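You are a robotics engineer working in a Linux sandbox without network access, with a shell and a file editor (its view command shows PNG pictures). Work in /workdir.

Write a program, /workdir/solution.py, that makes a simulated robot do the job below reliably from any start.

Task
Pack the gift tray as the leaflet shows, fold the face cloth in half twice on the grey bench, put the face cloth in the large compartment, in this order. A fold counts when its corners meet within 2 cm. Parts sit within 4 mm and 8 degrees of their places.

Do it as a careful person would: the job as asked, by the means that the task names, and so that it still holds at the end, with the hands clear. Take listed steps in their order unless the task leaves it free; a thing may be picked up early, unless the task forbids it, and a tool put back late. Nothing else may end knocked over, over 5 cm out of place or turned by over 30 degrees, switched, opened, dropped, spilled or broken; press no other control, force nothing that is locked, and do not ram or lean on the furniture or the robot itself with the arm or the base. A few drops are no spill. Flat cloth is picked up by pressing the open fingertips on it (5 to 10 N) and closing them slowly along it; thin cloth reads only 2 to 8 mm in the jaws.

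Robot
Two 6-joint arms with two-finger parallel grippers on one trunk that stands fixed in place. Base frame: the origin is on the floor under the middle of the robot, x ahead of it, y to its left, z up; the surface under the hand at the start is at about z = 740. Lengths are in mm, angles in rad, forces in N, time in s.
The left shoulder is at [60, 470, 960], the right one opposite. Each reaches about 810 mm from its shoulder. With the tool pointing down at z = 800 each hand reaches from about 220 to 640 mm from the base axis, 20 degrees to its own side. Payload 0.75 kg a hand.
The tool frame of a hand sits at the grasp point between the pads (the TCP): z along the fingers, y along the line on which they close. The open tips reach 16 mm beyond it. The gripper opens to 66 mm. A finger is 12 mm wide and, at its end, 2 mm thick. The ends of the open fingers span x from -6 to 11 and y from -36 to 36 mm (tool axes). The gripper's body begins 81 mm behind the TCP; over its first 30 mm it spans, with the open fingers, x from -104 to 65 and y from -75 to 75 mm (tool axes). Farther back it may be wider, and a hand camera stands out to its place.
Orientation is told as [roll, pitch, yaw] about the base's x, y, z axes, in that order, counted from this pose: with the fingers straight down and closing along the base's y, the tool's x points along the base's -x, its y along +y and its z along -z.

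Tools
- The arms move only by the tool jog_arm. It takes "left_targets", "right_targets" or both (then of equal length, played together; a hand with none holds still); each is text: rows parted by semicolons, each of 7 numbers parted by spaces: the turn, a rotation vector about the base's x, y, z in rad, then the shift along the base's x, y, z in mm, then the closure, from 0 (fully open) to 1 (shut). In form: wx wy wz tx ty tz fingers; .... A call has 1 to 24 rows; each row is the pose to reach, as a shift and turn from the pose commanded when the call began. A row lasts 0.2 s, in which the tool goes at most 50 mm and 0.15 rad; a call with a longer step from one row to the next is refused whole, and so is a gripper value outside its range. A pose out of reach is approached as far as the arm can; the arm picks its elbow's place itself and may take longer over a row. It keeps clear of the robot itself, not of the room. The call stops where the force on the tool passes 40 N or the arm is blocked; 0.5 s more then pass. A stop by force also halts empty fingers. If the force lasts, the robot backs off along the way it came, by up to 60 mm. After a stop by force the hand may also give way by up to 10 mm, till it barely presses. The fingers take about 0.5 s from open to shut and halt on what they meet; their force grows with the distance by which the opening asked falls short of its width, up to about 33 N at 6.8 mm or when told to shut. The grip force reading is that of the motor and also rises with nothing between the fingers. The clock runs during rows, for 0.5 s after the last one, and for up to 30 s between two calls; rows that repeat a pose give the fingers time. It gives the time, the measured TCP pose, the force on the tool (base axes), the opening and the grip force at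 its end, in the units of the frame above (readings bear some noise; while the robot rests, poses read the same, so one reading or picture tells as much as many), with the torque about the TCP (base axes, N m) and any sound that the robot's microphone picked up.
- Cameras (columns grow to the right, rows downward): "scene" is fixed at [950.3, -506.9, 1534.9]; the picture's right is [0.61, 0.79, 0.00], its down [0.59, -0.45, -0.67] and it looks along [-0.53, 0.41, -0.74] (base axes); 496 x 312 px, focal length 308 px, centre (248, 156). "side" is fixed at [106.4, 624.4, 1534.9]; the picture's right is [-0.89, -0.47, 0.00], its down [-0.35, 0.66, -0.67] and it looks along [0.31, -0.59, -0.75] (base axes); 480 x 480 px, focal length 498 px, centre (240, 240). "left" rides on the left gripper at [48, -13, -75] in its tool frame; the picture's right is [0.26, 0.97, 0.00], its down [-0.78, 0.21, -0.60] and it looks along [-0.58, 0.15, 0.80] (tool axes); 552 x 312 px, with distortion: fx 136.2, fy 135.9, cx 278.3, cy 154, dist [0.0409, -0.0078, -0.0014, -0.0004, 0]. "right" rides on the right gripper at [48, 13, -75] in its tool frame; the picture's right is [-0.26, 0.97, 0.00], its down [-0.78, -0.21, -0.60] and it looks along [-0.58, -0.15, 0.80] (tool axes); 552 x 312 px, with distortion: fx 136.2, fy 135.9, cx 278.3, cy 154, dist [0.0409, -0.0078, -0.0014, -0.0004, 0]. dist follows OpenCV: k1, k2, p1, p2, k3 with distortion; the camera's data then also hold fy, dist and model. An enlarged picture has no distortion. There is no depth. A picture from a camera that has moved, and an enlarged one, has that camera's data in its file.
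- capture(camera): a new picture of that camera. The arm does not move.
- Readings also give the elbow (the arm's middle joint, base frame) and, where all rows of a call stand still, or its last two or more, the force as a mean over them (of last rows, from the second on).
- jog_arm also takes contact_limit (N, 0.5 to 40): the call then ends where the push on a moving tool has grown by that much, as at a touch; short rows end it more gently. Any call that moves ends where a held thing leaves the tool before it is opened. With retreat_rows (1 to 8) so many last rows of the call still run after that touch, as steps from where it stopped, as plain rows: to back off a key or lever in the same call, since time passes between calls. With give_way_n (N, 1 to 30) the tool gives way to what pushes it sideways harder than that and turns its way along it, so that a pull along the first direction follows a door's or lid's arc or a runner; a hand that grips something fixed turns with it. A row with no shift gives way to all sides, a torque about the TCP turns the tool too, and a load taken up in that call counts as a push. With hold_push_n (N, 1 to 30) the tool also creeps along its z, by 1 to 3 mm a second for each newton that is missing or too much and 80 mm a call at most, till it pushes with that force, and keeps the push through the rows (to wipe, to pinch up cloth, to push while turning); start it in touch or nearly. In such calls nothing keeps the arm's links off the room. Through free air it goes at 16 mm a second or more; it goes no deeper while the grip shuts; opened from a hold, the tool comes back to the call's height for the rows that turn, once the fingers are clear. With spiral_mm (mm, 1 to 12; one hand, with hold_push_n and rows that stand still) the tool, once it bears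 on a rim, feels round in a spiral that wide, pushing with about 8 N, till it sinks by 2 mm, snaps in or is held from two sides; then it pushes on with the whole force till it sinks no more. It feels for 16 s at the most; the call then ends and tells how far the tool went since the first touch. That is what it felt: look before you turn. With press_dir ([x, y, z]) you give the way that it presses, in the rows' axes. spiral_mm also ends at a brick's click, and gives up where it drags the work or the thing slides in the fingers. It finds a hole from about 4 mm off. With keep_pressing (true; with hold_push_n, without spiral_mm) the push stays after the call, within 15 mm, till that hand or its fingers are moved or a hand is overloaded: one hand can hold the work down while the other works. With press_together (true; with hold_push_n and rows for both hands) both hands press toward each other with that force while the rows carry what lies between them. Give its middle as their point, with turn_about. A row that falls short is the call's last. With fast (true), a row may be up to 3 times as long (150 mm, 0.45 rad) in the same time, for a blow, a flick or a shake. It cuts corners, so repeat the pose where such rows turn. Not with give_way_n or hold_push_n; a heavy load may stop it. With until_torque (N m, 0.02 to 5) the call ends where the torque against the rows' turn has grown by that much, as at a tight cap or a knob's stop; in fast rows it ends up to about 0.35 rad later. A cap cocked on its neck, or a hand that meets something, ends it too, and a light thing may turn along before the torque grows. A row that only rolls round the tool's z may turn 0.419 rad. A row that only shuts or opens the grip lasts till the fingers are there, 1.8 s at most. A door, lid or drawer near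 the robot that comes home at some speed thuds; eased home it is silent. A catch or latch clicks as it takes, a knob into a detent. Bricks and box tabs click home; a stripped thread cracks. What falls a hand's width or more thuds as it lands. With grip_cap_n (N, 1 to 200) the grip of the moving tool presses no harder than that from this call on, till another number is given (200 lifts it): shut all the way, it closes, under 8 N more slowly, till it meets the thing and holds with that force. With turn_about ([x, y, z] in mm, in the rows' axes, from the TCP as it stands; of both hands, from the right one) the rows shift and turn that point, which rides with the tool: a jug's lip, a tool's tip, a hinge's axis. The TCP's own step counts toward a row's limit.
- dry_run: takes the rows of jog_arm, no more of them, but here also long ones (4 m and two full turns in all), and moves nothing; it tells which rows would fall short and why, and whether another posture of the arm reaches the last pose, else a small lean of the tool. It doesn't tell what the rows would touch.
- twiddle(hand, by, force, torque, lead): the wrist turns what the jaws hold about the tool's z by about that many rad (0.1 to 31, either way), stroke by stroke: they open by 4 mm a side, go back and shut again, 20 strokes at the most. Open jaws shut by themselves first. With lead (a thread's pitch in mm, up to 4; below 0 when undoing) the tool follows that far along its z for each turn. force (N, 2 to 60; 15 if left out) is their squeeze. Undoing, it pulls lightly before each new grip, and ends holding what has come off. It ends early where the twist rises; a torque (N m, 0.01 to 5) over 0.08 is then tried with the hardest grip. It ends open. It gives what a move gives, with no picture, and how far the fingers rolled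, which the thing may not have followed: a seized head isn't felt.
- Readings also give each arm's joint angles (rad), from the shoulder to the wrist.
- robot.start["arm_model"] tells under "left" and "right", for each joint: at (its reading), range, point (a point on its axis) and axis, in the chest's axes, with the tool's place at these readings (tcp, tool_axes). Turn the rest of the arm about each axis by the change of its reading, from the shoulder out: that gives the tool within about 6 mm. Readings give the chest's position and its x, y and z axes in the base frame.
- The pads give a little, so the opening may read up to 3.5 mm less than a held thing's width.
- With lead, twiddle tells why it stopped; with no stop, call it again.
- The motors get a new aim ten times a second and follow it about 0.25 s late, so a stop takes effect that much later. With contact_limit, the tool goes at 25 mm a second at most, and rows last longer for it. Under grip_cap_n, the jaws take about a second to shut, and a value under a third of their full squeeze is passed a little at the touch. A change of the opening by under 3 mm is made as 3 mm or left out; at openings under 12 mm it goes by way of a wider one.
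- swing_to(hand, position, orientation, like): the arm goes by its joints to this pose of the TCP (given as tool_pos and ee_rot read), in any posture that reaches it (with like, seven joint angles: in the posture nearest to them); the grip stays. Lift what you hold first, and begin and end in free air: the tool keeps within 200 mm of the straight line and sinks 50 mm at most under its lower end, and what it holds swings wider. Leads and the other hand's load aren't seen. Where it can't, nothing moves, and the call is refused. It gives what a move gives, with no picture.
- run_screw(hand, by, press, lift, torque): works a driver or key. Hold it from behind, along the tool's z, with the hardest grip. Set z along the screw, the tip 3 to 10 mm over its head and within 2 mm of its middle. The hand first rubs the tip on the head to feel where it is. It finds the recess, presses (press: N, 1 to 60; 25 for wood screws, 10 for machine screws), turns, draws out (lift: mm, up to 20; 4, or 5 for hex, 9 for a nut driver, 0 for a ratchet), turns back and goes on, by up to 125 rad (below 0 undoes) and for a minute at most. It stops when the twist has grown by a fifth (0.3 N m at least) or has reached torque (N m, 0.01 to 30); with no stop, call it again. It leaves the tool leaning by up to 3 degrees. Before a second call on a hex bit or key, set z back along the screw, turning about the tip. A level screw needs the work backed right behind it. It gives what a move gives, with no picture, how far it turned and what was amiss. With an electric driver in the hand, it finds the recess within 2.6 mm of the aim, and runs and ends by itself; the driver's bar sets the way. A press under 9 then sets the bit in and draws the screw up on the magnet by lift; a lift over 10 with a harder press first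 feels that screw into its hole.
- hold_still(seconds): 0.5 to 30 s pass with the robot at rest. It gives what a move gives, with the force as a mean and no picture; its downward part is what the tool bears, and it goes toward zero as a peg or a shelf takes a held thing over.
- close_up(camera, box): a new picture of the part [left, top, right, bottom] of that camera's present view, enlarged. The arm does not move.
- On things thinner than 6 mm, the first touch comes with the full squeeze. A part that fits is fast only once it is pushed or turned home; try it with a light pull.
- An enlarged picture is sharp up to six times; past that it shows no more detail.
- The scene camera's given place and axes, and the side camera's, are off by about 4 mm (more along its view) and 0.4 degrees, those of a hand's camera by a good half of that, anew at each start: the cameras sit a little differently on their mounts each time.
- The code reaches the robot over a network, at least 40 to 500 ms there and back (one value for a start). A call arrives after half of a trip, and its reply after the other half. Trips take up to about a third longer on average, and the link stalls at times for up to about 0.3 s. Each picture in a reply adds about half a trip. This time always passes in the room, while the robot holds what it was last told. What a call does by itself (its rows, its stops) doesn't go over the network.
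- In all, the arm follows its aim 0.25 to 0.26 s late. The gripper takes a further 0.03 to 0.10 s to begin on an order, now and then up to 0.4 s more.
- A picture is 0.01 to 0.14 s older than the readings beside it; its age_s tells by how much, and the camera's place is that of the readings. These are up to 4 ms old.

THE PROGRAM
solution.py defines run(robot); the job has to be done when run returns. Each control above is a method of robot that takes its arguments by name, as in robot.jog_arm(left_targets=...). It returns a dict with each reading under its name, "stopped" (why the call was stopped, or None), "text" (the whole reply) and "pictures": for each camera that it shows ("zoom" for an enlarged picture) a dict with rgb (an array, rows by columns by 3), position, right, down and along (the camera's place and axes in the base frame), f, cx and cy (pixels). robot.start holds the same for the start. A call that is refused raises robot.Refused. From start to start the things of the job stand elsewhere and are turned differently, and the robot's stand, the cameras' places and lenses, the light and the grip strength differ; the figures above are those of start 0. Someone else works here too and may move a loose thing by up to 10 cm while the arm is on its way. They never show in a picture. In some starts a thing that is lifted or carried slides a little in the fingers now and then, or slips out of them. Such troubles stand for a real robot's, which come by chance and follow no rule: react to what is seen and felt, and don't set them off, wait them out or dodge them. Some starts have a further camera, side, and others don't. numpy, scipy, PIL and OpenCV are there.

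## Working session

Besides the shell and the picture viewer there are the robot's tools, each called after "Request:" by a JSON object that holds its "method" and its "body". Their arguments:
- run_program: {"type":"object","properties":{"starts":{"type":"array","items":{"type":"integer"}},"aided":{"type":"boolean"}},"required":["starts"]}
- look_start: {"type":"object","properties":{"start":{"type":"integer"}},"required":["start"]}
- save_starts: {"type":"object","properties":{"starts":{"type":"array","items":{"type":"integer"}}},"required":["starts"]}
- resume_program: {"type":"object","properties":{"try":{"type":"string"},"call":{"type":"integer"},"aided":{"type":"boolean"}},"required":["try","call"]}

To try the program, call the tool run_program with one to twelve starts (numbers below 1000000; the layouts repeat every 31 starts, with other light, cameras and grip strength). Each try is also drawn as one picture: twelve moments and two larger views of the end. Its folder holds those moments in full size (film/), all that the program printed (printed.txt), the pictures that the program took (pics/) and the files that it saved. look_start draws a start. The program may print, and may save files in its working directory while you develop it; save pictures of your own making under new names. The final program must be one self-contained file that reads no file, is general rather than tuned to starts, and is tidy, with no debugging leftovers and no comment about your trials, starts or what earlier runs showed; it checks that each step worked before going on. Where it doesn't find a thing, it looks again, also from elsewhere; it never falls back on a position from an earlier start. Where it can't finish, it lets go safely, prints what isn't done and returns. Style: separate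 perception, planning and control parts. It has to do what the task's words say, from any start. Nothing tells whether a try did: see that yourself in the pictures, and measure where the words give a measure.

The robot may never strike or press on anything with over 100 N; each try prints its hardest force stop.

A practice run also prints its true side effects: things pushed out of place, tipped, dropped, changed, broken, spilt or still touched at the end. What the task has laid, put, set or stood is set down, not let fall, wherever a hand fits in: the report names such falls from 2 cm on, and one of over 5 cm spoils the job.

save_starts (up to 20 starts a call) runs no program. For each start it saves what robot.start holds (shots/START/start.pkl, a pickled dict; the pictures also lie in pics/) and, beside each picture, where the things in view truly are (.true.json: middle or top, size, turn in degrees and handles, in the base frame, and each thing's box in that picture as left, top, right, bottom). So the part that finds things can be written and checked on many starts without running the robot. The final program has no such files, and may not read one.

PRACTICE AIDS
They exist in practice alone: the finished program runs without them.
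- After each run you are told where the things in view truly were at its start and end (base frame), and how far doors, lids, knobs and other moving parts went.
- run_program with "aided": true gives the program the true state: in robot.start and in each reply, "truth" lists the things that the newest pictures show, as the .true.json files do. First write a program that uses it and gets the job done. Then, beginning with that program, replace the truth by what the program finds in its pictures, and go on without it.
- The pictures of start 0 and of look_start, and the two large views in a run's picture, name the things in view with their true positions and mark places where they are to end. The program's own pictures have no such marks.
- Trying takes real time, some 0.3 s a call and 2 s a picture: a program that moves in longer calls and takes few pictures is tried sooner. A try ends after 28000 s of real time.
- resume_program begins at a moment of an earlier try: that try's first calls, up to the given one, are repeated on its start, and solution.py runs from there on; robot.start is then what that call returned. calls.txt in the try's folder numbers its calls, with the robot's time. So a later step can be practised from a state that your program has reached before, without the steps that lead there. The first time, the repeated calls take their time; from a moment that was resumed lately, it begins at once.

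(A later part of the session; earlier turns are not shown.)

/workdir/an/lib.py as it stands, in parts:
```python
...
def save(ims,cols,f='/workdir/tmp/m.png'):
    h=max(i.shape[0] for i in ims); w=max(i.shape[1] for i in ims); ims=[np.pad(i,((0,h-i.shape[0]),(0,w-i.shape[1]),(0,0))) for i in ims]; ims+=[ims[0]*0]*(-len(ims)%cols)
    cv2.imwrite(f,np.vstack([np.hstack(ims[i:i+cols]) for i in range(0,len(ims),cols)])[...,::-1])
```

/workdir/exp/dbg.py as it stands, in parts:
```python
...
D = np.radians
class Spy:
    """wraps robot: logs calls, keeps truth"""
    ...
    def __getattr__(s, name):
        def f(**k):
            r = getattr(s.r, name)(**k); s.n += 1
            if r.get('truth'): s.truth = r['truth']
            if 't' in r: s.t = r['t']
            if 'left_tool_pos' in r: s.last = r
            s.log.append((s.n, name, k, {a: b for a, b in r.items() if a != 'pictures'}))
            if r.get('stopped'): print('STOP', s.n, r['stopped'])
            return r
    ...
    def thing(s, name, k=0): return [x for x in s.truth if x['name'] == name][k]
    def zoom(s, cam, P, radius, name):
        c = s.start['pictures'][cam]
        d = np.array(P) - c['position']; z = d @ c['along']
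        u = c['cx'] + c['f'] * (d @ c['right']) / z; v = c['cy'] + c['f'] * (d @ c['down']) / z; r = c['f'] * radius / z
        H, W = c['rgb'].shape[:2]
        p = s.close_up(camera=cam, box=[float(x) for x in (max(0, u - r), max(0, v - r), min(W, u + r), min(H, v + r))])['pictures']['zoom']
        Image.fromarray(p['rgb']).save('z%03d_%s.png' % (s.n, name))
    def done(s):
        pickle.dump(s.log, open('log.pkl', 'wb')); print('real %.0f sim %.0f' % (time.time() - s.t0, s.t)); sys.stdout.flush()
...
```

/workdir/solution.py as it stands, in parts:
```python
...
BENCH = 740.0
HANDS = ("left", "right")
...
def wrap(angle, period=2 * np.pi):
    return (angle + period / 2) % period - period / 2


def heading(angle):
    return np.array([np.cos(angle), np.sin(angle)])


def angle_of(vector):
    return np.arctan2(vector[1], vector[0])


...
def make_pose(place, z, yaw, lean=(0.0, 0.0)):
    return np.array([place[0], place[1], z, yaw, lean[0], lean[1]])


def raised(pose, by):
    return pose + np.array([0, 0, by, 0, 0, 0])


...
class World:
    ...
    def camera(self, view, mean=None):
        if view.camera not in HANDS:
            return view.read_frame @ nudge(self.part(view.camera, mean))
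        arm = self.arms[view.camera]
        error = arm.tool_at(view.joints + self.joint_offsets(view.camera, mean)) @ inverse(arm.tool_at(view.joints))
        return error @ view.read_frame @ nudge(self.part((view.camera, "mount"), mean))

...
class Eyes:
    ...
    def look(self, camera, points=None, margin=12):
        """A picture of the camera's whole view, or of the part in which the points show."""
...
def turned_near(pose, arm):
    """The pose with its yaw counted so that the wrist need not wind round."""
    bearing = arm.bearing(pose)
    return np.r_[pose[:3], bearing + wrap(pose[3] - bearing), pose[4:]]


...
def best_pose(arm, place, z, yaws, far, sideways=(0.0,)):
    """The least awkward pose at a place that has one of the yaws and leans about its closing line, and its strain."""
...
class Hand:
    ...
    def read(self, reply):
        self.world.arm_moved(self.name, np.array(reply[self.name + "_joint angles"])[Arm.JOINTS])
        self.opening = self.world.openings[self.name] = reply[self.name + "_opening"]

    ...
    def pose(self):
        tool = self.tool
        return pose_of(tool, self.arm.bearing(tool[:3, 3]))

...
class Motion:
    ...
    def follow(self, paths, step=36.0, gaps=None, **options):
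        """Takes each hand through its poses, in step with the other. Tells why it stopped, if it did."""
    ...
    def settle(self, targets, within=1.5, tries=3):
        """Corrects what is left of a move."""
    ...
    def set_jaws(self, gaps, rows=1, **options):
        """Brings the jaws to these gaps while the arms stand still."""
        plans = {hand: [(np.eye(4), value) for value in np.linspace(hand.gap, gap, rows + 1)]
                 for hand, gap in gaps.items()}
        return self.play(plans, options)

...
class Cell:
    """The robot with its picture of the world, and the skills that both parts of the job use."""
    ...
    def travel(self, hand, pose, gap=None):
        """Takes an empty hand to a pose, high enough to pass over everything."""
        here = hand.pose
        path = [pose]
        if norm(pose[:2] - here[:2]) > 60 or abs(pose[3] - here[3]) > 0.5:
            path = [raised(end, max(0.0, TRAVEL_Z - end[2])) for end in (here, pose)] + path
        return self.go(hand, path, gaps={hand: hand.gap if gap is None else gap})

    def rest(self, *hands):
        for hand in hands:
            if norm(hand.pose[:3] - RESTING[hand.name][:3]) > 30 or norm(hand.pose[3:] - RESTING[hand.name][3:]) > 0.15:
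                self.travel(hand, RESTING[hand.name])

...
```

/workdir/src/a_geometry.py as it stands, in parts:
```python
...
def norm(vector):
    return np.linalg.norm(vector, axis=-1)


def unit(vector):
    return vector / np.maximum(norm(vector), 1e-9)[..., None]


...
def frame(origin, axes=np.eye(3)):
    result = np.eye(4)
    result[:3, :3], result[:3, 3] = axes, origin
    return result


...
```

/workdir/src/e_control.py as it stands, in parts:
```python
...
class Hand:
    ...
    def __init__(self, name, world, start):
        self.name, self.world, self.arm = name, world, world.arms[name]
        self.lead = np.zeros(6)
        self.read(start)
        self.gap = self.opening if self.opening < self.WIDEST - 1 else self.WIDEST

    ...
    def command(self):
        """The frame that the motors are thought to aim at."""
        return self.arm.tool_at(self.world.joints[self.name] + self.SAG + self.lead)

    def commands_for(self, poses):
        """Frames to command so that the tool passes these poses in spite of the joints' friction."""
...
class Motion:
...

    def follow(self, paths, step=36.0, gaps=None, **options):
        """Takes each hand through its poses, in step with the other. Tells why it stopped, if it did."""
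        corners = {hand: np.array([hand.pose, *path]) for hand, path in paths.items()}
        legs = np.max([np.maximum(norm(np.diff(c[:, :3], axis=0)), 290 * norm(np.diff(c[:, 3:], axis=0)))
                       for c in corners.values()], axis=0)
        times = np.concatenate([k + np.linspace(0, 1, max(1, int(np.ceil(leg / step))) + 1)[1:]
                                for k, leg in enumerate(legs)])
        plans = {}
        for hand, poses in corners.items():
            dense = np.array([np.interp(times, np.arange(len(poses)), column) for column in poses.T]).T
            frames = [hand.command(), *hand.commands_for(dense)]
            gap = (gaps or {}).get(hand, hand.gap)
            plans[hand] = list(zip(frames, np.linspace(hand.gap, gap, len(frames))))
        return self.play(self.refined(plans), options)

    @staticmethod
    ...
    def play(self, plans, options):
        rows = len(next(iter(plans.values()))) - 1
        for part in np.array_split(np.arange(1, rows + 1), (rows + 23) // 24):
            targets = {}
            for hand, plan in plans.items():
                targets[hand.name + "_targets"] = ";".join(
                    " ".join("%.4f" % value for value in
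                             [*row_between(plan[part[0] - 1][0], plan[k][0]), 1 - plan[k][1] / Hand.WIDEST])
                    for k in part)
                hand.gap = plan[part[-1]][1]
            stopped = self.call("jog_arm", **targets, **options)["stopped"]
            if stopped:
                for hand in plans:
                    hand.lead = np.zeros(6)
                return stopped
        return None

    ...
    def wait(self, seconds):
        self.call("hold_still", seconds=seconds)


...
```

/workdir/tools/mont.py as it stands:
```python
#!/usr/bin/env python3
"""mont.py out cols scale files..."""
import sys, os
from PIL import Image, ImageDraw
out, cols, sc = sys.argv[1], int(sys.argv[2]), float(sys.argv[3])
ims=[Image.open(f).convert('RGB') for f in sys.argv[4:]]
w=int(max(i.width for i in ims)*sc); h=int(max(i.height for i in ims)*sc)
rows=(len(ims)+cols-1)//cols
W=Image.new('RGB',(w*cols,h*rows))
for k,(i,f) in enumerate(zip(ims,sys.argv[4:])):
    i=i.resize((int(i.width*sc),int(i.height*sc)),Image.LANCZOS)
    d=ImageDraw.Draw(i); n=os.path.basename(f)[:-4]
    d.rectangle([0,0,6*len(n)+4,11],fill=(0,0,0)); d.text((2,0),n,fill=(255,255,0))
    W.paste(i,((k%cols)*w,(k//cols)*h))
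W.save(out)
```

```bash
cd /workdir; cat > tools/state.py <<'E'
#!/usr/bin/env python3
"""state.py run...: embeds the start data and arm corrections of runs"""
import sys,pickle,re,numpy as np,os
def plain(v):
    if isinstance(v,dict): return {k:plain(x) for k,x in v.items()}
    if isinstance(v,(np.ndarray,list,tuple)): return [plain(x) for x in v]
    return v.item() if isinstance(v,np.generic) else v
out={}
for r in sys.argv[1:]:
    s=pickle.load(open(f'/workdir/runs/{r}/start.pkl','rb'))
    for p in s['pictures'].values(): p['rgb']=p['rgb'].shape
    s={k:v for k,v in s.items() if k not in('text','truth')}
    off={}
    for l in open(f'/workdir/runs/{r}/out.txt'):
        m=re.match(r'(left|right) \[(.*?)\] \[(.*?)\]',l)
        if m: off[m[1]]=([float(x) for x in m[2].split()],[float(x) for x in m[3].split()])
    out[r]=(plain(s),off)
open('/workdir/exp/_state.py','w').write('\nSTATES=%r\n'%out)
E
python3 tools/state.py 010_start15 010_start4
cat > exp/res.py <<'E'
def resumed(robot,name):
    sys.stdout=open('out.txt','w')
    b=Spy(robot); now=robot.start; s,off=STATES[name]
    for p in s['pictures'].values(): p['rgb']=np.zeros(p['rgb'],np.uint8); 
    for p in s['pictures'].values():
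        for k in('position','right','down','along'): p[k]=np.array(p[k])
    b.start=s; cell=Cell(b); w=cell.world
    for h in HANDS:
        w.belief.mean[w.belief.blocks[h,'joints']]=np.radians(off[h][0]); w.belief.mean[w.belief.blocks[h,'mount'][:3]]=off[h][1]
    r=b.hold_still(seconds=0.5)
    for h in cell.motion.hands.values(): h.read(r); h.gap=66. if h.opening>64 else 0. if h.opening<15 else h.opening
    return b,cell
class X:
    def __init__(s,robot,name):
        s.b,s.cell=resumed(robot,name); s.m=s.cell.motion; s.L,s.R=s.cell.left,s.cell.right; s.w=s.cell.world
    def cor(s,tag=''):
        c=s.b.thing('face cloth'); C=np.array(c['own_corners']); l=s.b.last
        print('%-9s n%d t%.0f'%(tag,s.b.n,s.b.t),C.astype(int).tolist(),c['lies_open'],c['top_z'],*[ '| %s %s o%.1f Fz%.0f'%(h.name[0],h.pose.round(1)[:3],h.opening,l[h.name+'_wrist_force'][2]) for h in (s.L,s.R) if h.pose[2]<1000 or h.opening<30]); sys.stdout.flush(); return C
    def shot(s,name,P=(420,0,780),r=230,cams=('scene','side')):
        for c in cams:
            if c in s.b.start['pictures']: s.b.zoom(c,P,r,name+'_'+c)
    def eye(s,h,name):
        v=s.cell.eyes.look(h.name); Image.fromarray(v.rgb.clip(0,255).astype(np.uint8)).save('z%03d_%s.png'%(s.b.n,name))
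        pickle.dump((v.rgb.astype(np.uint8),s.w.camera(v),v.focal,v.centre,v.truth),open('v%03d_%s.pkl'%(s.b.n,name),'wb')); return v
    def pinch(s,h,p,gap=44,depth=6,rows=8,tag='pinch',hover=25):
        m=s.m; p=p.copy(); p[2]=BENCH+hover
        s.cell.travel(h,raised(p,40),gap); m.follow({h:[p]},step=20); m.settle({h:p},2,2)
        q=p.copy(); q[2]=BENCH-depth
        m.follow({h:[q]},step=8); s.cor(tag+' dn'); print('   lateral',(h.pose-q))
        m.set_jaws({h:0},rows=rows); m.set_jaws({h:0}); h.lead=np.zeros(6); return s.cor(tag)
E
cat > exp/c1.py <<'E'
def run(robot):
    x=X(robot,'010_start15'); m,L,R,cell=x.m,x.L,x.R,x.cell
    try:
        C=x.cor('start'); x.eye(L,'L0'); x.eye(R,'R0')
        a=angle_of(C[3]-C[2]); d2=a+D(45); d3=a+np.pi-D(45)
        # drag by the heap
        mid=(C[2,:2]+C[3,:2])/2; n=heading(a+np.pi/2); P=mid+75*n
        p=turned_near(make_pose(P,BENCH+12,a-np.pi/2+np.pi/2-np.pi/2),L.arm); p=best_pose(L.arm,P,BENCH+12,[a-np.pi/2,a+np.pi/2],900)[0]; print(p)
        cell.travel(L,raised(p,70),66); x.eye(L,'Lheap'); m.follow({L:[p]},step=15); x.cor('heap'); m.set_jaws({L:0},rows=3); m.set_jaws({L:0}); x.cor('heap')
        q=raised(p,6); q[:2]+=np.array([440,15])-mid; q[3]+=D(70)-a
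        m.follow({L:[q]},step=12); x.cor('dragged'); m.set_jaws({L:60},rows=3); m.follow({L:[raised(L.pose,90)]},step=20); C=x.cor('free'); cell.rest(L); x.shot('dragged'); x.eye(L,'L1')
        a=angle_of(C[3]-C[2]); d2=a+D(45); d3=a+np.pi-D(45)
        x.pinch(R,make_pose(C[2,:2]+28*heading(d2),0,wrap(d2-np.pi)))
        p=R.pose; p[2]=765; p[4:]=0.5*heading(a); m.follow({R:[p]}); C=x.cor('leanR')
        x.pinch(L,make_pose(C[3,:2]+28*heading(d3),0,wrap(d3-np.pi)))
        x.shot('pinched')
    except Exception:
        import traceback; traceback.print_exc(file=sys.stdout)
    x.b.done()
E
cat > tools/mkx.sh <<'E'
#!/bin/sh
cd /workdir; cat src/*.py exp/dbg.py exp/spy2.py exp/_state.py exp/res.py "$@" > solution.py; python3 -m py_compile solution.py
E
chmod +x tools/mkx.sh; tools/mkx.sh exp/c1.py; tail -n 2 runs/010_start15/calls.txt; tail -n 2 runs/010_start4/calls.txt
```

```text
236 287.1 s close_up
237 291.0 s jog_arm
273 378.0 s close_up
274 382.1 s jog_arm
```

Request:
{"method": "resume_program", "body": {"try": "010_start15", "call": 237, "aided": true}}

```text
start 15: the program ran to its end; ended at 339 s after 28 calls; force stops 0; side effects: face cloth is still touched; picture: runs/011_start15/film.png
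truly, at the start (base frame, mm): soap dish middle [567.0, 146.0, 749.0], turned -96.0 degrees; slatted rack middle [327.0, 319.0, 751.0], turned -70.0 degrees; guest soap middle [325.0, 197.0, 751.0], turned -11.0 degrees; tea light middle [464.0, 209.0, 752.0], turned 17.0 degrees; tea light middle [520.0, 443.0, 752.0], turned 109.0 degrees; face cloth middle [430.0, -28.0, 762.0], its own corners [[435.0, 53.0, 749.0], [376.0, -32.0, 743.0], [452.0, -169.0, 743.0], [499.0, 48.0, 745.0]], 33% lying open; grey bench top [632.0, -52.0, 740.0], turned -90.0 degrees; large compartment top [477.0, -352.0, 744.0], turned -90.0 degrees; gift tray middle [427.0, -352.0, 754.0], turned -90.0 degrees
truly, at the end (base frame, mm): soap dish middle [327.0, -350.0, 753.0], turned 89.0 degrees; slatted rack middle [325.0, -353.0, 759.0], turned -91.0 degrees; guest soap middle [331.0, -352.0, 782.0], turned -91.0 degrees; tea light middle [328.0, -431.0, 756.0], turned -14.0 degrees; tea light middle [330.0, -272.0, 756.0], turned 46.0 degrees; face cloth middle [395.0, 57.0, 758.0], its own corners [[403.0, 143.0, 746.0], [344.0, 59.0, 743.0], [377.0, -90.0, 752.0], [492.0, 123.0, 747.0]], 34% lying open; grey bench top [632.0, -52.0, 740.0], turned -90.0 degrees; large compartment top [471.0, -353.0, 744.0], turned -91.0 degrees; gift tray middle [421.0, -353.0, 754.0], turned -91.0 degrees; gift leaflet middle [807.0, 23.0, 873.0], turned -73.0 degrees
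```

```bash
cd /workdir; cat runs/011_start15/out.txt; python3 tools/mont.py tmp/m.png 3 0.9 runs/011_start15/z*.png; tail -n 3 runs/011_start15/calls.txt
```

```text
start     n1 t292 [[435, 53, 749], [376, -32, 743], [452, -169, 743], [499, 48, 745]] 0.33 798.0
[402.2  -44.62 752.    -0.21   0.24  -0.05]
heap      n6 t298 [[431, 54, 753], [379, -36, 743], [450, -171, 743], [498, 48, 744]] 0.32 788.0 | l [403.4 -48.3 762.8] o65.9 Fz8
heap      n8 t306 [[420, 39, 755], [377, -54, 743], [449, -180, 743], [501, 48, 744]] 0.34 787.0 | l [405.5 -49.7 761.9] o11.8 Fz6
dragged   n9 t308 [[396, 116, 753], [341, 30, 743], [387, -108, 743], [485, 106, 745]] 0.34 787.0 | l [368.2  29.8 760.7] o11.5 Fz5
free      n11 t311 [[398, 148, 749], [346, 57, 743], [380, -85, 743], [497, 119, 745]] 0.36 793.0 | l [363.6  36.  832.2] o59.4 Fz-4
pinch dn  n18 t320 [[398, 148, 749], [346, 57, 743], [382, -82, 743], [497, 119, 745]] 0.36 793.0 | r [373.8 -54.6 742.6] o45.4 Fz12
   lateral [ 1.1   3.35  8.6  -0.    0.01  0.01]
pinch     n20 t324 [[398, 148, 749], [345, 58, 743], [378, -79, 755], [498, 119, 745]] 0.36 795.0 | r [376.2 -52.4 743.2] o3.1 Fz13
leanR     n21 t325 [[399, 147, 749], [344, 59, 743], [370, -88, 748], [498, 119, 745]] 0.37 794.0 | r [368.4 -58.2 745.2] o2.5 Fz-2
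pinch dn  n24 t331 [[399, 147, 748], [344, 59, 743], [371, -90, 749], [498, 118, 747]] 0.37 794.0 | l [472.7 109.2 740.5] o42.2 Fz11 | r [368.4 -59.6 745.9] o2.5 Fz-2
   lateral [ 1.76 -2.45  6.53  0.01  0.   -0.02]
pinch     n26 t339 [[403, 143, 746], [344, 59, 743], [377, -90, 752], [492, 123, 747]] 0.34 794.0 | l [473.8 108.8 740.3] o4.2 Fz10 | r [367.9 -60.2 746. ] o2.5 Fz-2
real 111 sim 339
263 338.9 s jog_arm
264 339.0 s close_up
265 339.1 s close_up
```

View /workdir/tmp/m.png

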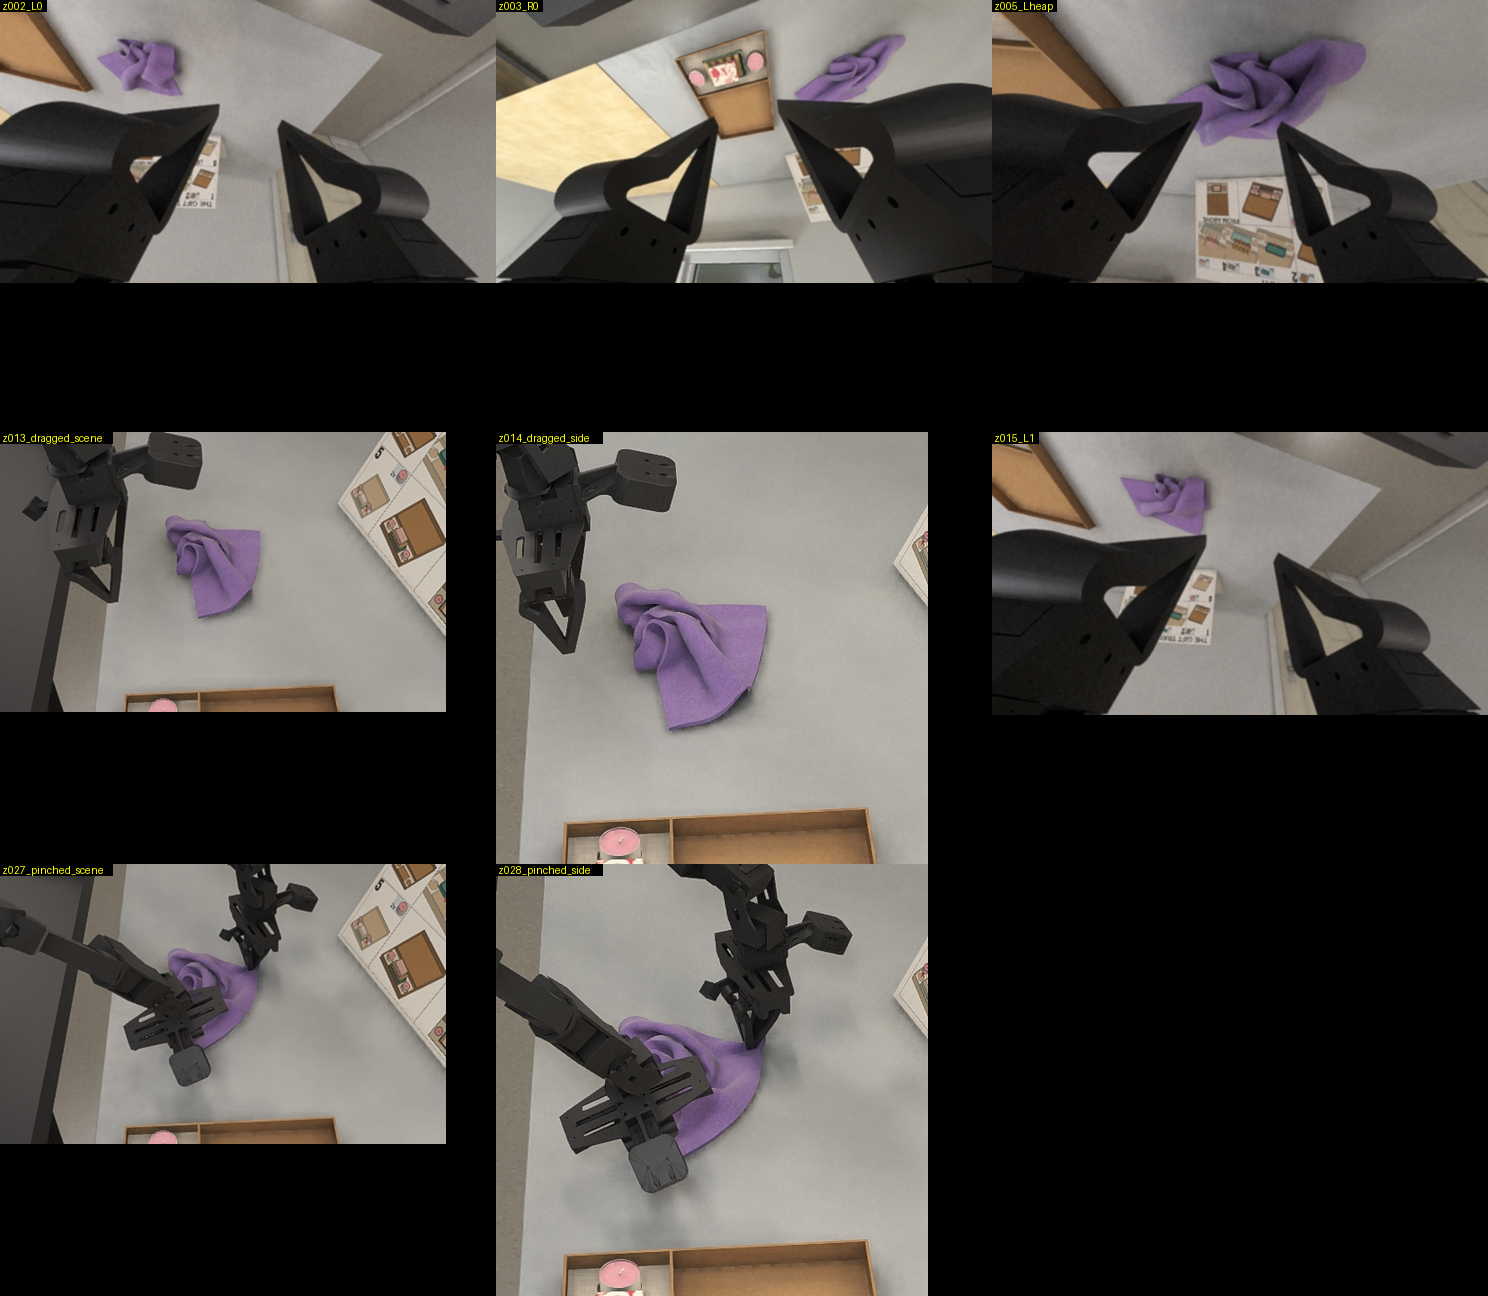

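```bash
cd /workdir; python3 - <<'E'
import re
p='src/e_control.py'; s=open(p).read()
s=s.replace('''        self.lead = np.zeros(6)
        self.read(start)''','''        self.lead, self.pressing = np.zeros(6), None
        self.read(start)''')
s=s.replace('''        """The frame that the motors are thought to aim at."""
''','''        """The frame that the motors are thought to aim at."""
        if self.pressing is not None:
            return self.pressing
''')
s=s.replace('''    def follow(self, paths, step=36.0, gaps=None, **options):
        """Takes each hand through its poses, in step with the other. Tells why it stopped, if it did."""''','''    def follow(self, paths, step=36.0, gaps=None, press=False, **options):
        """Takes each hand through its poses, in step with the other. Tells why it stopped, if it did.

        With press, the last pose lies beyond something on which the hand is to bear.
        """''')
s=s.replace('''            plans[hand] = list(zip(frames, np.linspace(hand.gap, gap, len(frames))))
''','''            plans[hand] = list(zip(frames, np.linspace(hand.gap, gap, len(frames))))
            hand.pressing = frames[-1] if press else None
''')
s=s.replace('''                    hand.lead = np.zeros(6)
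                return stopped''','''                    hand.lead, hand.pressing = np.zeros(6), None
                return stopped''')
open(p,'w').write(s)
p='exp/res.py'; s=open(p).read()
s=s.replace("m.follow({h:[q]},step=8)","m.follow({h:[q]},step=8,press=True)").replace("m.set_jaws({h:0}); h.lead=np.zeros(6);","m.set_jaws({h:0});")
s=s.replace("s.b.zoom(c,P,r,name+'_'+c)","s.b.zoom(c,P,r,name+'_'+c[:2])")
open(p,'w').write(s)
E
cat > exp/c2.py <<'E'
def run(robot):
    x=X(robot,'010_start15'); m,L,R,cell=x.m,x.L,x.R,x.cell
    try:
        C=x.cor('start'); y0=20
        for h,dz in((L,14),(R,20)): h.pressing=frame([0,0,-dz])@h.command()
        def both(x,z,half,lean=.3,lx=0): return {L:[make_pose([x,y0+half],z,D(45),[lx,-lean])],R:[make_pose([x,y0-half],z,D(-45),[lx,lean])]}
        m.follow(both(420,900,110),step=25); x.cor('up')
        m.follow(both(430,1070,122,lx=.2),step=25); m.wait(1); x.cor('hang'); x.shot('hang',(430,20,930),cams=['side']); x.eye(L,'Lh')
        m.follow(both(430,1070,132,lx=.2),step=25); x.cor('wider'); x.shot('wide',(430,20,930),cams=['side'])
        m.follow(both(470,1040,130,lx=.2),step=20); x.cor('low')
        m.follow(both(420,990,130,lx=.2),step=15); x.cor('lay'); 
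        m.follow(both(330,930,130,lx=.2),step=15); x.cor('lay'); 
        m.follow(both(260,860,130,lx=.2),step=15); C=x.cor('lay'); x.shot('lay',(380,20,800),cams=['side']); x.eye(L,'Llay'); x.eye(R,'Rlay')
        xe=(C[0,0]+C[1,0])/2-20
        m.follow(both(xe-110,865,130,lx=.1),step=15); x.cor('over'); 
        m.follow(both(xe-40,815,130),step=15); x.cor('over'); x.shot('over',(380,20,800),cams=['side']);x.eye(L,'Lover')
        m.follow(both(xe,757,130),step=10); x.cor('down'); x.shot('down',(380,20,760),cams=['side'])
        m.set_jaws({L:30,R:30},rows=5); x.cor('open')
        m.follow({h:[raised(h.pose,80)] for h in (L,R)},step=15); x.cor('free'); cell.rest(L,R); x.shot('end',(380,20,760),cams=['side']); x.eye(L,'Lend'); x.cor('end')
    except Exception:
        import traceback; traceback.print_exc(file=sys.stdout)
    x.b.done()
E
tools/mkx.sh exp/c2.py
cat > tools/mont.py <<'E'
#!/usr/bin/env python3
"""mont.py cols height files... -> tmp/m.png"""
import sys, os
from PIL import Image, ImageDraw
cols, h = int(sys.argv[1]), int(sys.argv[2]); fs=sys.argv[3:]
ims=[]
for f in fs:
    i=Image.open(f).convert('RGB'); i=i.resize((int(i.width*h/i.height),h),Image.LANCZOS)
    d=ImageDraw.Draw(i); n=os.path.basename(f)[:-4]; d.rectangle([0,0,6*len(n)+4,11],fill=(0,0,0)); d.text((2,0),n,fill=(255,255,0)); ims.append(i)
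rows=[ims[k:k+cols] for k in range(0,len(ims),cols)]
W=Image.new('RGB',(max(sum(i.width for i in r) for r in rows),h*len(rows)))
for k,r in enumerate(rows):
    x=0
    for i in r: W.paste(i,(x,k*h)); x+=i.width
W.save('/workdir/tmp/m.png')
E
```

```text
(no output)
```

Request:
{"method": "resume_program", "body": {"try": "011_start15", "call": 263, "aided": true}}

```text
start 15: the program ran to its end; ended at 372 s after 27 calls; force stops 0; side effects: none; picture: runs/012_start15/film.png
truly, at the start (base frame, mm): soap dish middle [567.0, 146.0, 749.0], turned -96.0 degrees; slatted rack middle [327.0, 319.0, 751.0], turned -70.0 degrees; guest soap middle [325.0, 197.0, 751.0], turned -11.0 degrees; tea light middle [464.0, 209.0, 752.0], turned 17.0 degrees; tea light middle [520.0, 443.0, 752.0], turned 109.0 degrees; face cloth middle [430.0, -28.0, 762.0], its own corners [[435.0, 53.0, 749.0], [376.0, -32.0, 743.0], [452.0, -169.0, 743.0], [499.0, 48.0, 745.0]], 33% lying open; grey bench top [632.0, -52.0, 740.0], turned -90.0 degrees; large compartment top [477.0, -352.0, 744.0], turned -90.0 degrees; gift tray middle [427.0, -352.0, 754.0], turned -90.0 degrees
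truly, at the end (base frame, mm): soap dish middle [327.0, -350.0, 753.0], turned 89.0 degrees; slatted rack middle [325.0, -353.0, 759.0], turned -91.0 degrees; guest soap middle [331.0, -352.0, 782.0], turned -91.0 degrees; tea light middle [328.0, -431.0, 756.0], turned -14.0 degrees; tea light middle [330.0, -272.0, 756.0], turned 46.0 degrees; face cloth middle [326.0, 17.0, 747.0], its own corners [[377.0, 161.0, 743.0], [395.0, -111.0, 743.0], [406.0, -108.0, 749.0], [381.0, 160.0, 749.0]], 49% lying open; grey bench top [632.0, -52.0, 740.0], turned -90.0 degrees; large compartment top [471.0, -353.0, 744.0], turned -91.0 degrees; gift tray middle [421.0, -353.0, 754.0], turned -91.0 degrees
```

```bash
cd /workdir; cat runs/012_start15/out.txt; python3 tools/mont.py 4 280 runs/012_start15/z*.png
```

```text
start     n1 t340 [[403, 143, 746], [344, 59, 743], [377, -90, 752], [492, 123, 747]] 0.34 794.0 | l [474.  108.6 740.8] o4.2 Fz11 | r [368.1 -59.9 747. ] o2.5 Fz-1
up        n2 t342 [[432, 90, 753], [385, -27, 743], [445, -107, 932], [424, 153, 892]] 0.26 937.0 | l [413.8 133.4 894.2] o4.2 Fz-1 | r [422.5 -91.1 924.4] o2.5 Fz-2
hang      n4 t346 [[458, 171, 856], [412, -92, 839], [449, -109, 1077], [441, 158, 1071]] 0.19 1085.0 | l [ 430.7  138.5 1071.9] o4.2 Fz-4 | r [ 427.5  -94.8 1064.9] o2.5 Fz-4
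wider     n7 t347 [[441, 168, 851], [416, -101, 843], [443, -109, 1082], [438, 161, 1070]] 0.19 1083.0 | l [ 424.5  141.3 1069.8] o4.2 Fz3 | r [ 425.2 -103.  1069.5] o3.1 Fz5
low       n9 t349 [[501, 168, 830], [475, -100, 820], [481, -107, 1053], [479, 166, 1046]] 0.18 1059.0 | l [ 465.8  147.  1045.8] o4.2 Fz-3 | r [ 465.4 -106.3 1046.5] o2.7 Fz-4
lay       n10 t351 [[445, 167, 769], [415, -101, 761], [435, -108, 992], [433, 168, 988]] 0.17 1000.0 | l [420.  148.4 986.8] o4.2 Fz-1 | r [ 420.2 -107.6  988.1] o2.5 Fz1
lay       n11 t353 [[387, 168, 743], [387, -105, 743], [348, -110, 942], [346, 169, 940]] 0.28 952.0 | l [332.4 148.4 938.9] o4.2 Fz0 | r [ 332.  -109.9  940.3] o2.5 Fz-0
lay       n12 t355 [[385, 169, 744], [386, -105, 743], [282, -108, 869], [279, 171, 868]] 0.5 881.0 | l [265.6 149.9 867.5] o4.4 Fz3 | r [ 265.4 -107.9  867.8] o2.5 Fz4
over      n16 t357 [[384, 169, 744], [386, -105, 743], [272, -109, 863], [270, 169, 865]] 0.54 879.0 | l [254.8 149.  864.4] o4.2 Fz-1 | r [ 255.  -109.2  864. ] o2.5 Fz-0
over      n17 t359 [[384, 169, 744], [386, -105, 743], [340, -109, 810], [339, 168, 812]] 0.49 829.0 | l [324.  148.5 812.5] o4.2 Fz0 | r [ 323.3 -110.1  812. ] o2.5 Fz1
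down      n20 t361 [[384, 169, 744], [386, -105, 743], [382, -108, 754], [380, 169, 755]] 0.47 772.0 | l [365.  149.8 755.5] o4.2 Fz2 | r [ 364.5 -109.   755.2] o2.5 Fz3
open      n22 t364 [[377, 160, 744], [395, -111, 743], [406, -108, 749], [373, 154, 758]] 0.49 776.0 | l [357.3 134.  758. ] o6.7 Fz-0 | r [ 378.1 -129.1  747.8] o6.9 Fz2
free      n23 t366 [[377, 161, 743], [395, -111, 743], [406, -108, 749], [381, 160, 749]] 0.49 764.0 | l [369.9 173.9 823. ] o29.8 Fz-5 | r [ 371.9 -136.5  821.2] o29.8 Fz-5
end       n27 t371 [[377, 161, 743], [395, -111, 743], [406, -108, 749], [381, 160, 749]] 0.49 764.0 | l [ 301.   248.5 1028. ] o29.8 Fz-3 | r [ 299.1 -289.2 1027.1] o29.8 Fz1
real 87 sim 371
```

View /workdir/tmp/m.png

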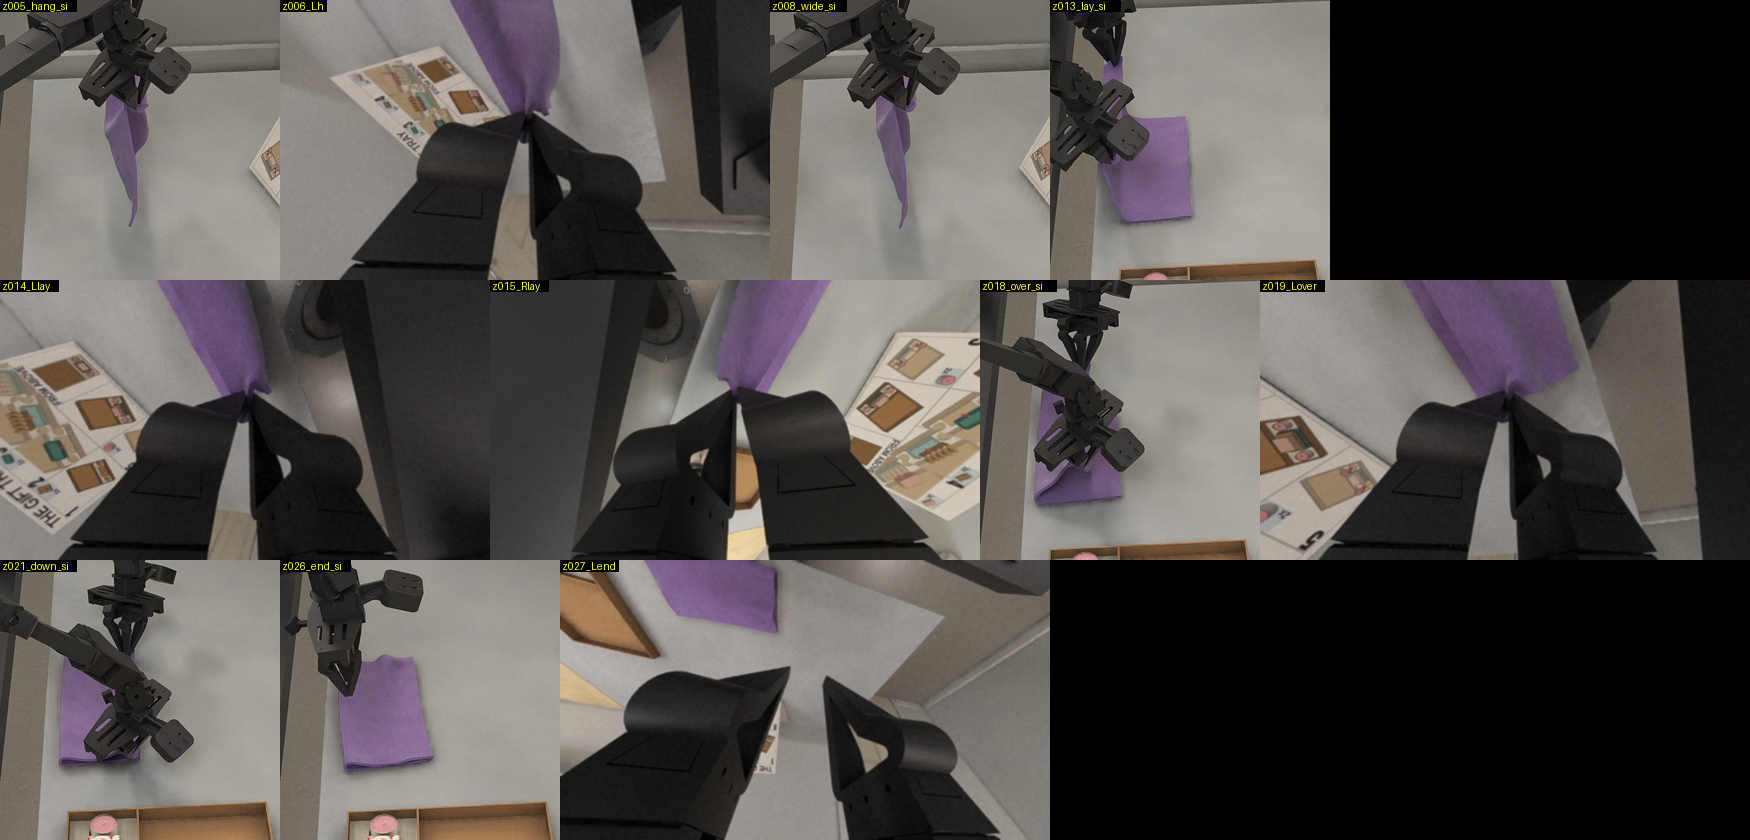

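```bash
cd /workdir; python3 - <<'E'
import pickle
L=pickle.load(open('runs/012_start15/log.pkl','rb'))
for n,name,k,r in L:
    if n in(20,22,23): print(n,name,k); print(r['text'][:900]); print()
E
cat runs/012_start15/calls.txt | tail -n 10
```

```text
20 jog_arm {'left_targets': '-0.0070 -0.0119 0.0038 8.2224 -0.6034 -7.7016 1.0000;-0.0084 -0.0137 0.0044 14.3210 -0.1384 -15.7898 1.0000;-0.0098 -0.0155 0.0050 20.4078 0.3307 -23.8762 1.0000;-0.0112 -0.0172 0.0056 26.4825 0.8029 -31.9604 1.0000;-0.0125 -0.0189 0.0062 32.5451 1.2775 -40.0418 1.0000;-0.0139 -0.0206 0.0067 38.5955 1.7535 -48.1200 1.0000;-0.0153 -0.0222 0.0072 44.6336 2.2300 -56.1945 1.0000', 'right_targets': '0.0085 -0.0104 -0.0034 8.1253 1.1311 -7.5094 1.0000;0.0101 -0.0114 -0.0040 14.2800 0.9609 -15.4682 1.0000;0.0117 -0.0124 -0.0045 20.4273 0.7882 -23.4262 1.0000;0.0134 -0.0133 -0.0051 26.5670 0.6136 -31.3831 1.0000;0.0150 -0.0142 -0.0056 32.6990 0.4375 -39.3387 1.0000;0.0166 -0.0151 -0.0061 38.8232 0.2606 -47.2926 1.0000;0.0182 -0.0160 -0.0067 44.9395 0.0835 -55.2445 1.0000'}
t: 361.1
left_tool_pos: [372.7, 154.2, 772.7]
left_ee_rot: [-0.25, 0.19, 0.729]
left_wrist_force: [-4.9, -20.5, 1.5]
left_wrist_torque: [-0.31, 0.16, -0.08]
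left_opening: 4.2
left_grasp_force: 25.0
left_joint angles: [0.693, 0.527, 0.0, 1.901, 0.443, 0.534, 1.08]
left_elbow: [215.9, 341.1, 1188.9]
right_tool_pos: [368.1, -114.8, 771.4]
right_ee_rot: [0.239, 0.199, -0.759]
right_wrist_force: [-3.6, 18.3, 2.6]
right_wrist_torque: [0.24, 0.13, 0.17]
right_opening: 2.5
right_grasp_force: 24.9
right_joint angles: [0.77, 0.583, 0.0, 1.792, 0.387, 0.565, 1.246]
right_elbow: [214.0, -320.1, 1178.0]
left joints allow a turn about the tool's z of: [4.014, -1.92]
right joints allow a turn about the tool's z of: [1.745, -4.189]
chest position: [0.1, -0.1, 959.8]
chest axes: [[1.0, 0.0, 0.0], [0.0, 1.0, 0.0], [0.0, 0.0, 1.0]]

22 jog_arm {'left_targets': '0.0000 0.0000 0.0000 0.0000 0.0000 0.0000 0.9091;0.0000 0.0000 0.0000 0.0000 0.0000 0.0000 0.8182;0.0000 0.0000 0.0000 0.0000 0.0000 0.0000 0.7273;0.0000 0.0000 0.0000 0.0000 0.0000 0.0000 0.6364;0.0000 0.0000 0.0000 0.0000 0.0000 0.0000 0.5455', 'right_targets': '0.0000 0.0000 0.0000 0.0000 0.0000 0.0000 0.9091;0.0000 0.0000 0.0000 0.0000 0.0000 0.0000 0.8182;0.0000 0.0000 0.0000 0.0000 0.0000 0.0000 0.7273;0.0000 0.0000 0.0000 0.0000 0.0000 0.0000 0.6364;0.0000 0.0000 0.0000 0.0000 0.0000 0.0000 0.5455'}
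t: 364.4
left_tool_pos: [363.9, 138.6, 774.7]
left_ee_rot: [-0.262, 0.192, 0.705]
left_wrist_force: [0.0, -0.9, -0.4]
left_mean force: [0.26, -1.93, -0.03]
left_wrist_torque: [-0.02, 0.03, 0.01]
left_opening: 6.7
left_grasp_force: 0.8
left_joint angles: [0.731, 0.529, 0.0, 1.888, 0.449, 0.529, 1.094]
left_elbow: [211.1, 335.0, 1189.0]
left hand out of reach, approached as far as the arm can: row 1 (row 1: the arm can't take that pose from this posture; short by 0.0 mm and 0.07 rad)
right_tool_pos: [382.0, -134.3, 764.3]
right_ee_rot: [0.218, 0.18, -0.787]
right_wrist_force: [-0.3, 1.2, 1.5]
right_mean force: [0.07, 1.89, 1.82]
right_wrist_torque: [0.07, -0.18, -0.07]
right_opening: 6.9
right_grasp_force: 0.1
right_joint angles: [0.726, 0.595, 0.0, 1.794, 0.353, 0.571, 1.251]
right_elbow: [222.9, -325.8, 1175.0]
left joints allow a turn about the tool's z of: [4.014, -1.92]
right joints a

23 jog_arm {'left_targets': '-0.0100 -0.0120 -0.0035 1.4840 -1.4321 25.6811 0.5455;-0.0105 -0.0117 -0.0037 1.0960 -1.2375 39.2100 0.5455;-0.0109 -0.0115 -0.0040 0.7008 -1.0305 52.7346 0.5455;-0.0114 -0.0112 -0.0042 0.2987 -0.8116 66.2539 0.5455;-0.0118 -0.0110 -0.0044 -0.1099 -0.5814 79.7673 0.5455;-0.0122 -0.0108 -0.0047 -0.5246 -0.3403 93.2740 0.5455', 'right_targets': '0.0083 -0.0126 0.0023 1.8840 1.2639 25.9486 0.5455;0.0088 -0.0128 0.0023 1.6545 1.1145 39.4643 0.5455;0.0090 -0.0127 0.0023 1.3305 0.8783 52.8961 0.5455;0.0091 -0.0126 0.0023 1.0028 0.6357 66.3257 0.5455;0.0093 -0.0125 0.0022 0.6716 0.3869 79.7525 0.5455;0.0095 -0.0125 0.0022 0.3368 0.1324 93.1761 0.5455'}
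t: 366.2
left_tool_pos: [377.4, 178.0, 840.0]
left_ee_rot: [-0.251, 0.202, 0.7]
left_wrist_force: [0.2, -0.1, -4.8]
left_wrist_torque: [-0.09, -0.22, 0.07]
left_opening: 29.8
left_grasp_force: 0.1
left_joint angles: [0.628, 0.351, 0.0, 1.915, 0.393, 0.714, 1.077]
left_elbow: [189.0, 377.0, 1221.1]
right_tool_pos: [376.2, -140.7, 837.1]
right_ee_rot: [0.178, 0.181, -0.791]
right_wrist_force: [-1.1, -0.3, -5.2]
right_wrist_torque: [0.13, -0.17, -0.03]
right_opening: 29.8
right_grasp_force: 0.1
right_joint angles: [0.724, 0.431, 0.0, 1.772, 0.269, 0.787, 1.354]
right_elbow: [194.9, -351.0, 1208.0]
left joints allow a turn about the tool's z of: [4.014, -1.92]
right joints allow a turn about the tool's z of: [1.571, -4.363]
chest position: [0.1, -0.1, 959.8]
chest axes: [[1.0, 0.0, 0.0], [0.0, 1.0, 0.0], [0.0, 0.0, 1.0]]

281 358.7 s close_up
282 358.9 s close_up
283 361.1 s jog_arm
284 361.1 s close_up
285 364.4 s jog_arm
286 366.2 s jog_arm
287 368.8 s jog_arm
288 371.4 s jog_arm
289 371.4 s close_up
290 371.6 s close_up
```

```bash
cd /workdir; cat >> exp/res.py <<'E'
def guarded(f):
    def run(robot):
        x=X(robot,STATE)
        try: f(x,x.m,x.L,x.R,x.cell)
        except Exception:
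            import traceback; traceback.print_exc(file=sys.stdout)
        x.b.done()
    return run
STATE='010_start15'
E
sed -i "s/if r.get('stopped'): print('STOP', s.n, r\['stopped'\])/if r.get('stopped'): print('STOP', s.n, r['stopped'])\n            for l in r.get('text','').split('\\\\n'):\n                if 'out of reach' in l or 'short' in l or 'sound' in l: print('NOTE', s.n, l[:200])/" exp/dbg.py
cat > exp/c3.py <<'E'
@guarded
def run(x,m,L,R,cell):
    C=x.cor('start')
    A=(C[0,:2]+C[3,:2])/2; B=(C[1,:2]+C[2,:2])/2; u=unit(A-B); n=np.array([-u[1],u[0]]); yaw=angle_of(u)-np.pi/2
    P=A+45*n-14*u
    x.pinch(L,make_pose(P,0,yaw),gap=48,depth=6); x.shot('pinch',(*P,760),110,cams=['side']); x.eye(L,'pinch')
    M=(A+B)/2+45*n; r=norm(A-B)/2-16
    def arc(t,r=r): return make_pose(M+r*np.cos(t)*u,BENCH+12+r*.9*np.sin(t),yaw,0.5*t/np.pi*u)
    m.follow({L:[arc(t) for t in(.3,.6)]},step=12); x.cor('lift'); x.shot('lift',(*M,780),170,cams=['side'])
    m.follow({L:[arc(t) for t in(.9,1.2,1.57)]},step=15); x.cor('top'); x.shot('top',(*M,780),170,cams=['side'])
    m.follow({L:[arc(t) for t in(1.9,2.2,2.5,2.8,3.05)]},step=15); x.cor('over'); x.shot('over',(*M,780),170,cams=['side'])
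    m.set_jaws({L:30},rows=5); x.cor('open')
    m.follow({L:[raised(L.pose,60)]},step=12); x.cor('free'); cell.rest(L); x.shot('end',(*M,760),170,cams=['side']); x.cor('end')
E
tools/mkx.sh exp/c3.py
```

```text
(no output)
```

Request:
{"method": "resume_program", "body": {"try": "012_start15", "call": 288, "aided": true}}

```text
start 15: the program ran to its end; ended at 398 s after 20 calls; force stops 0; side effects: none; picture: runs/013_start15/film.png
truly, at the start (base frame, mm): soap dish middle [567.0, 146.0, 749.0], turned -96.0 degrees; slatted rack middle [327.0, 319.0, 751.0], turned -70.0 degrees; guest soap middle [325.0, 197.0, 751.0], turned -11.0 degrees; tea light middle [464.0, 209.0, 752.0], turned 17.0 degrees; tea light middle [520.0, 443.0, 752.0], turned 109.0 degrees; face cloth middle [430.0, -28.0, 762.0], its own corners [[435.0, 53.0, 749.0], [376.0, -32.0, 743.0], [452.0, -169.0, 743.0], [499.0, 48.0, 745.0]], 33% lying open; grey bench top [632.0, -52.0, 740.0], turned -90.0 degrees; large compartment top [477.0, -352.0, 744.0], turned -90.0 degrees; gift tray middle [427.0, -352.0, 754.0], turned -90.0 degrees
truly, at the end (base frame, mm): soap dish middle [327.0, -350.0, 753.0], turned 89.0 degrees; slatted rack middle [325.0, -353.0, 759.0], turned -91.0 degrees; guest soap middle [331.0, -352.0, 782.0], turned -91.0 degrees; tea light middle [328.0, -431.0, 756.0], turned -14.0 degrees; tea light middle [330.0, -272.0, 756.0], turned 46.0 degrees; face cloth middle [312.0, -18.0, 752.0], its own corners [[311.0, -59.0, 761.0], [396.0, -99.0, 743.0], [407.0, -96.0, 749.0], [295.0, -96.0, 759.0]], 35% lying open; grey bench top [632.0, -52.0, 740.0], turned -90.0 degrees; large compartment top [471.0, -353.0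, 744.0], turned -91.0 degrees; gift tray middle [421.0, -353.0, 754.0], turned -91.0 degrees
```

```bash
cd /workdir; cat runs/013_start15/out.txt; python3 tools/mont.py 3 330 runs/013_start15/z*.png
```

```text
start     n1 t372 [[377, 161, 743], [395, -111, 743], [406, -108, 749], [381, 160, 749]] 0.49 764.0 | l [ 301.2  248.3 1029.3] o29.8 Fz-3 | r [ 299.1 -289.2 1027.1] o29.8 Fz1
pinch dn  n6 t379 [[380, 156, 743], [395, -111, 743], [406, -108, 749], [387, 154, 750]] 0.49 762.0 | l [339.8 138.8 742.9] o47.7 Fz9 | r [ 298.2 -290.8 1027. ] o29.8 Fz-0
   lateral [ 4.59 -4.19  8.94  0.01  0.01 -0.02]
pinch     n8 t382 [[373, 158, 751], [395, -104, 743], [407, -101, 749], [388, 151, 772]] 0.48 773.0 | l [341.  136.3 743.4] o7.1 Fz9 | r [ 298.2 -290.8 1027. ] o29.8 Fz-0
lift      n11 t385 [[371, 141, 819], [396, -100, 743], [407, -97, 749], [389, 125, 840]] 0.44 840.0 | l [337.2 120.4 811.4] o6.7 Fz-0 | r [ 298.2 -290.8 1027.3] o29.8 Fz0
top       n13 t387 [[381, 39, 871], [395, -100, 743], [407, -97, 749], [397, 11, 891]] 0.29 892.0 | l [343.8  21.5 862.2] o6.5 Fz-1 | r [ 297.5 -291.4 1026.6] o29.8 Fz-1
over      n15 t391 [[334, 29, 771], [395, -100, 743], [407, -97, 749], [347, 15, 790]] 0.32 811.0 | l [295.6  13.4 765.1] o6.5 Fz2 | r [ 297.4 -291.5 1027.2] o29.8 Fz-0
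open      n17 t394 [[338, 25, 768], [396, -99, 743], [407, -96, 749], [344, 18, 787]] 0.32 812.0 | l [295.3  15.2 761.5] o29.8 Fz3 | r [ 297.4 -291.5 1027.2] o29.8 Fz-0
free      n18 t395 [[311, -59, 761], [396, -99, 743], [407, -96, 749], [295, -96, 759]] 0.35 787.0 | l [297.6   7.9 838.9] o30.0 Fz2 | r [ 297.4 -291.5 1027.2] o29.8 Fz-0
end       n20 t398 [[311, -59, 761], [396, -99, 743], [407, -96, 749], [295, -96, 759]] 0.35 786.0 | r [ 297.3 -291.6 1027.8] o29.8 Fz-0
real 57 sim 398
```

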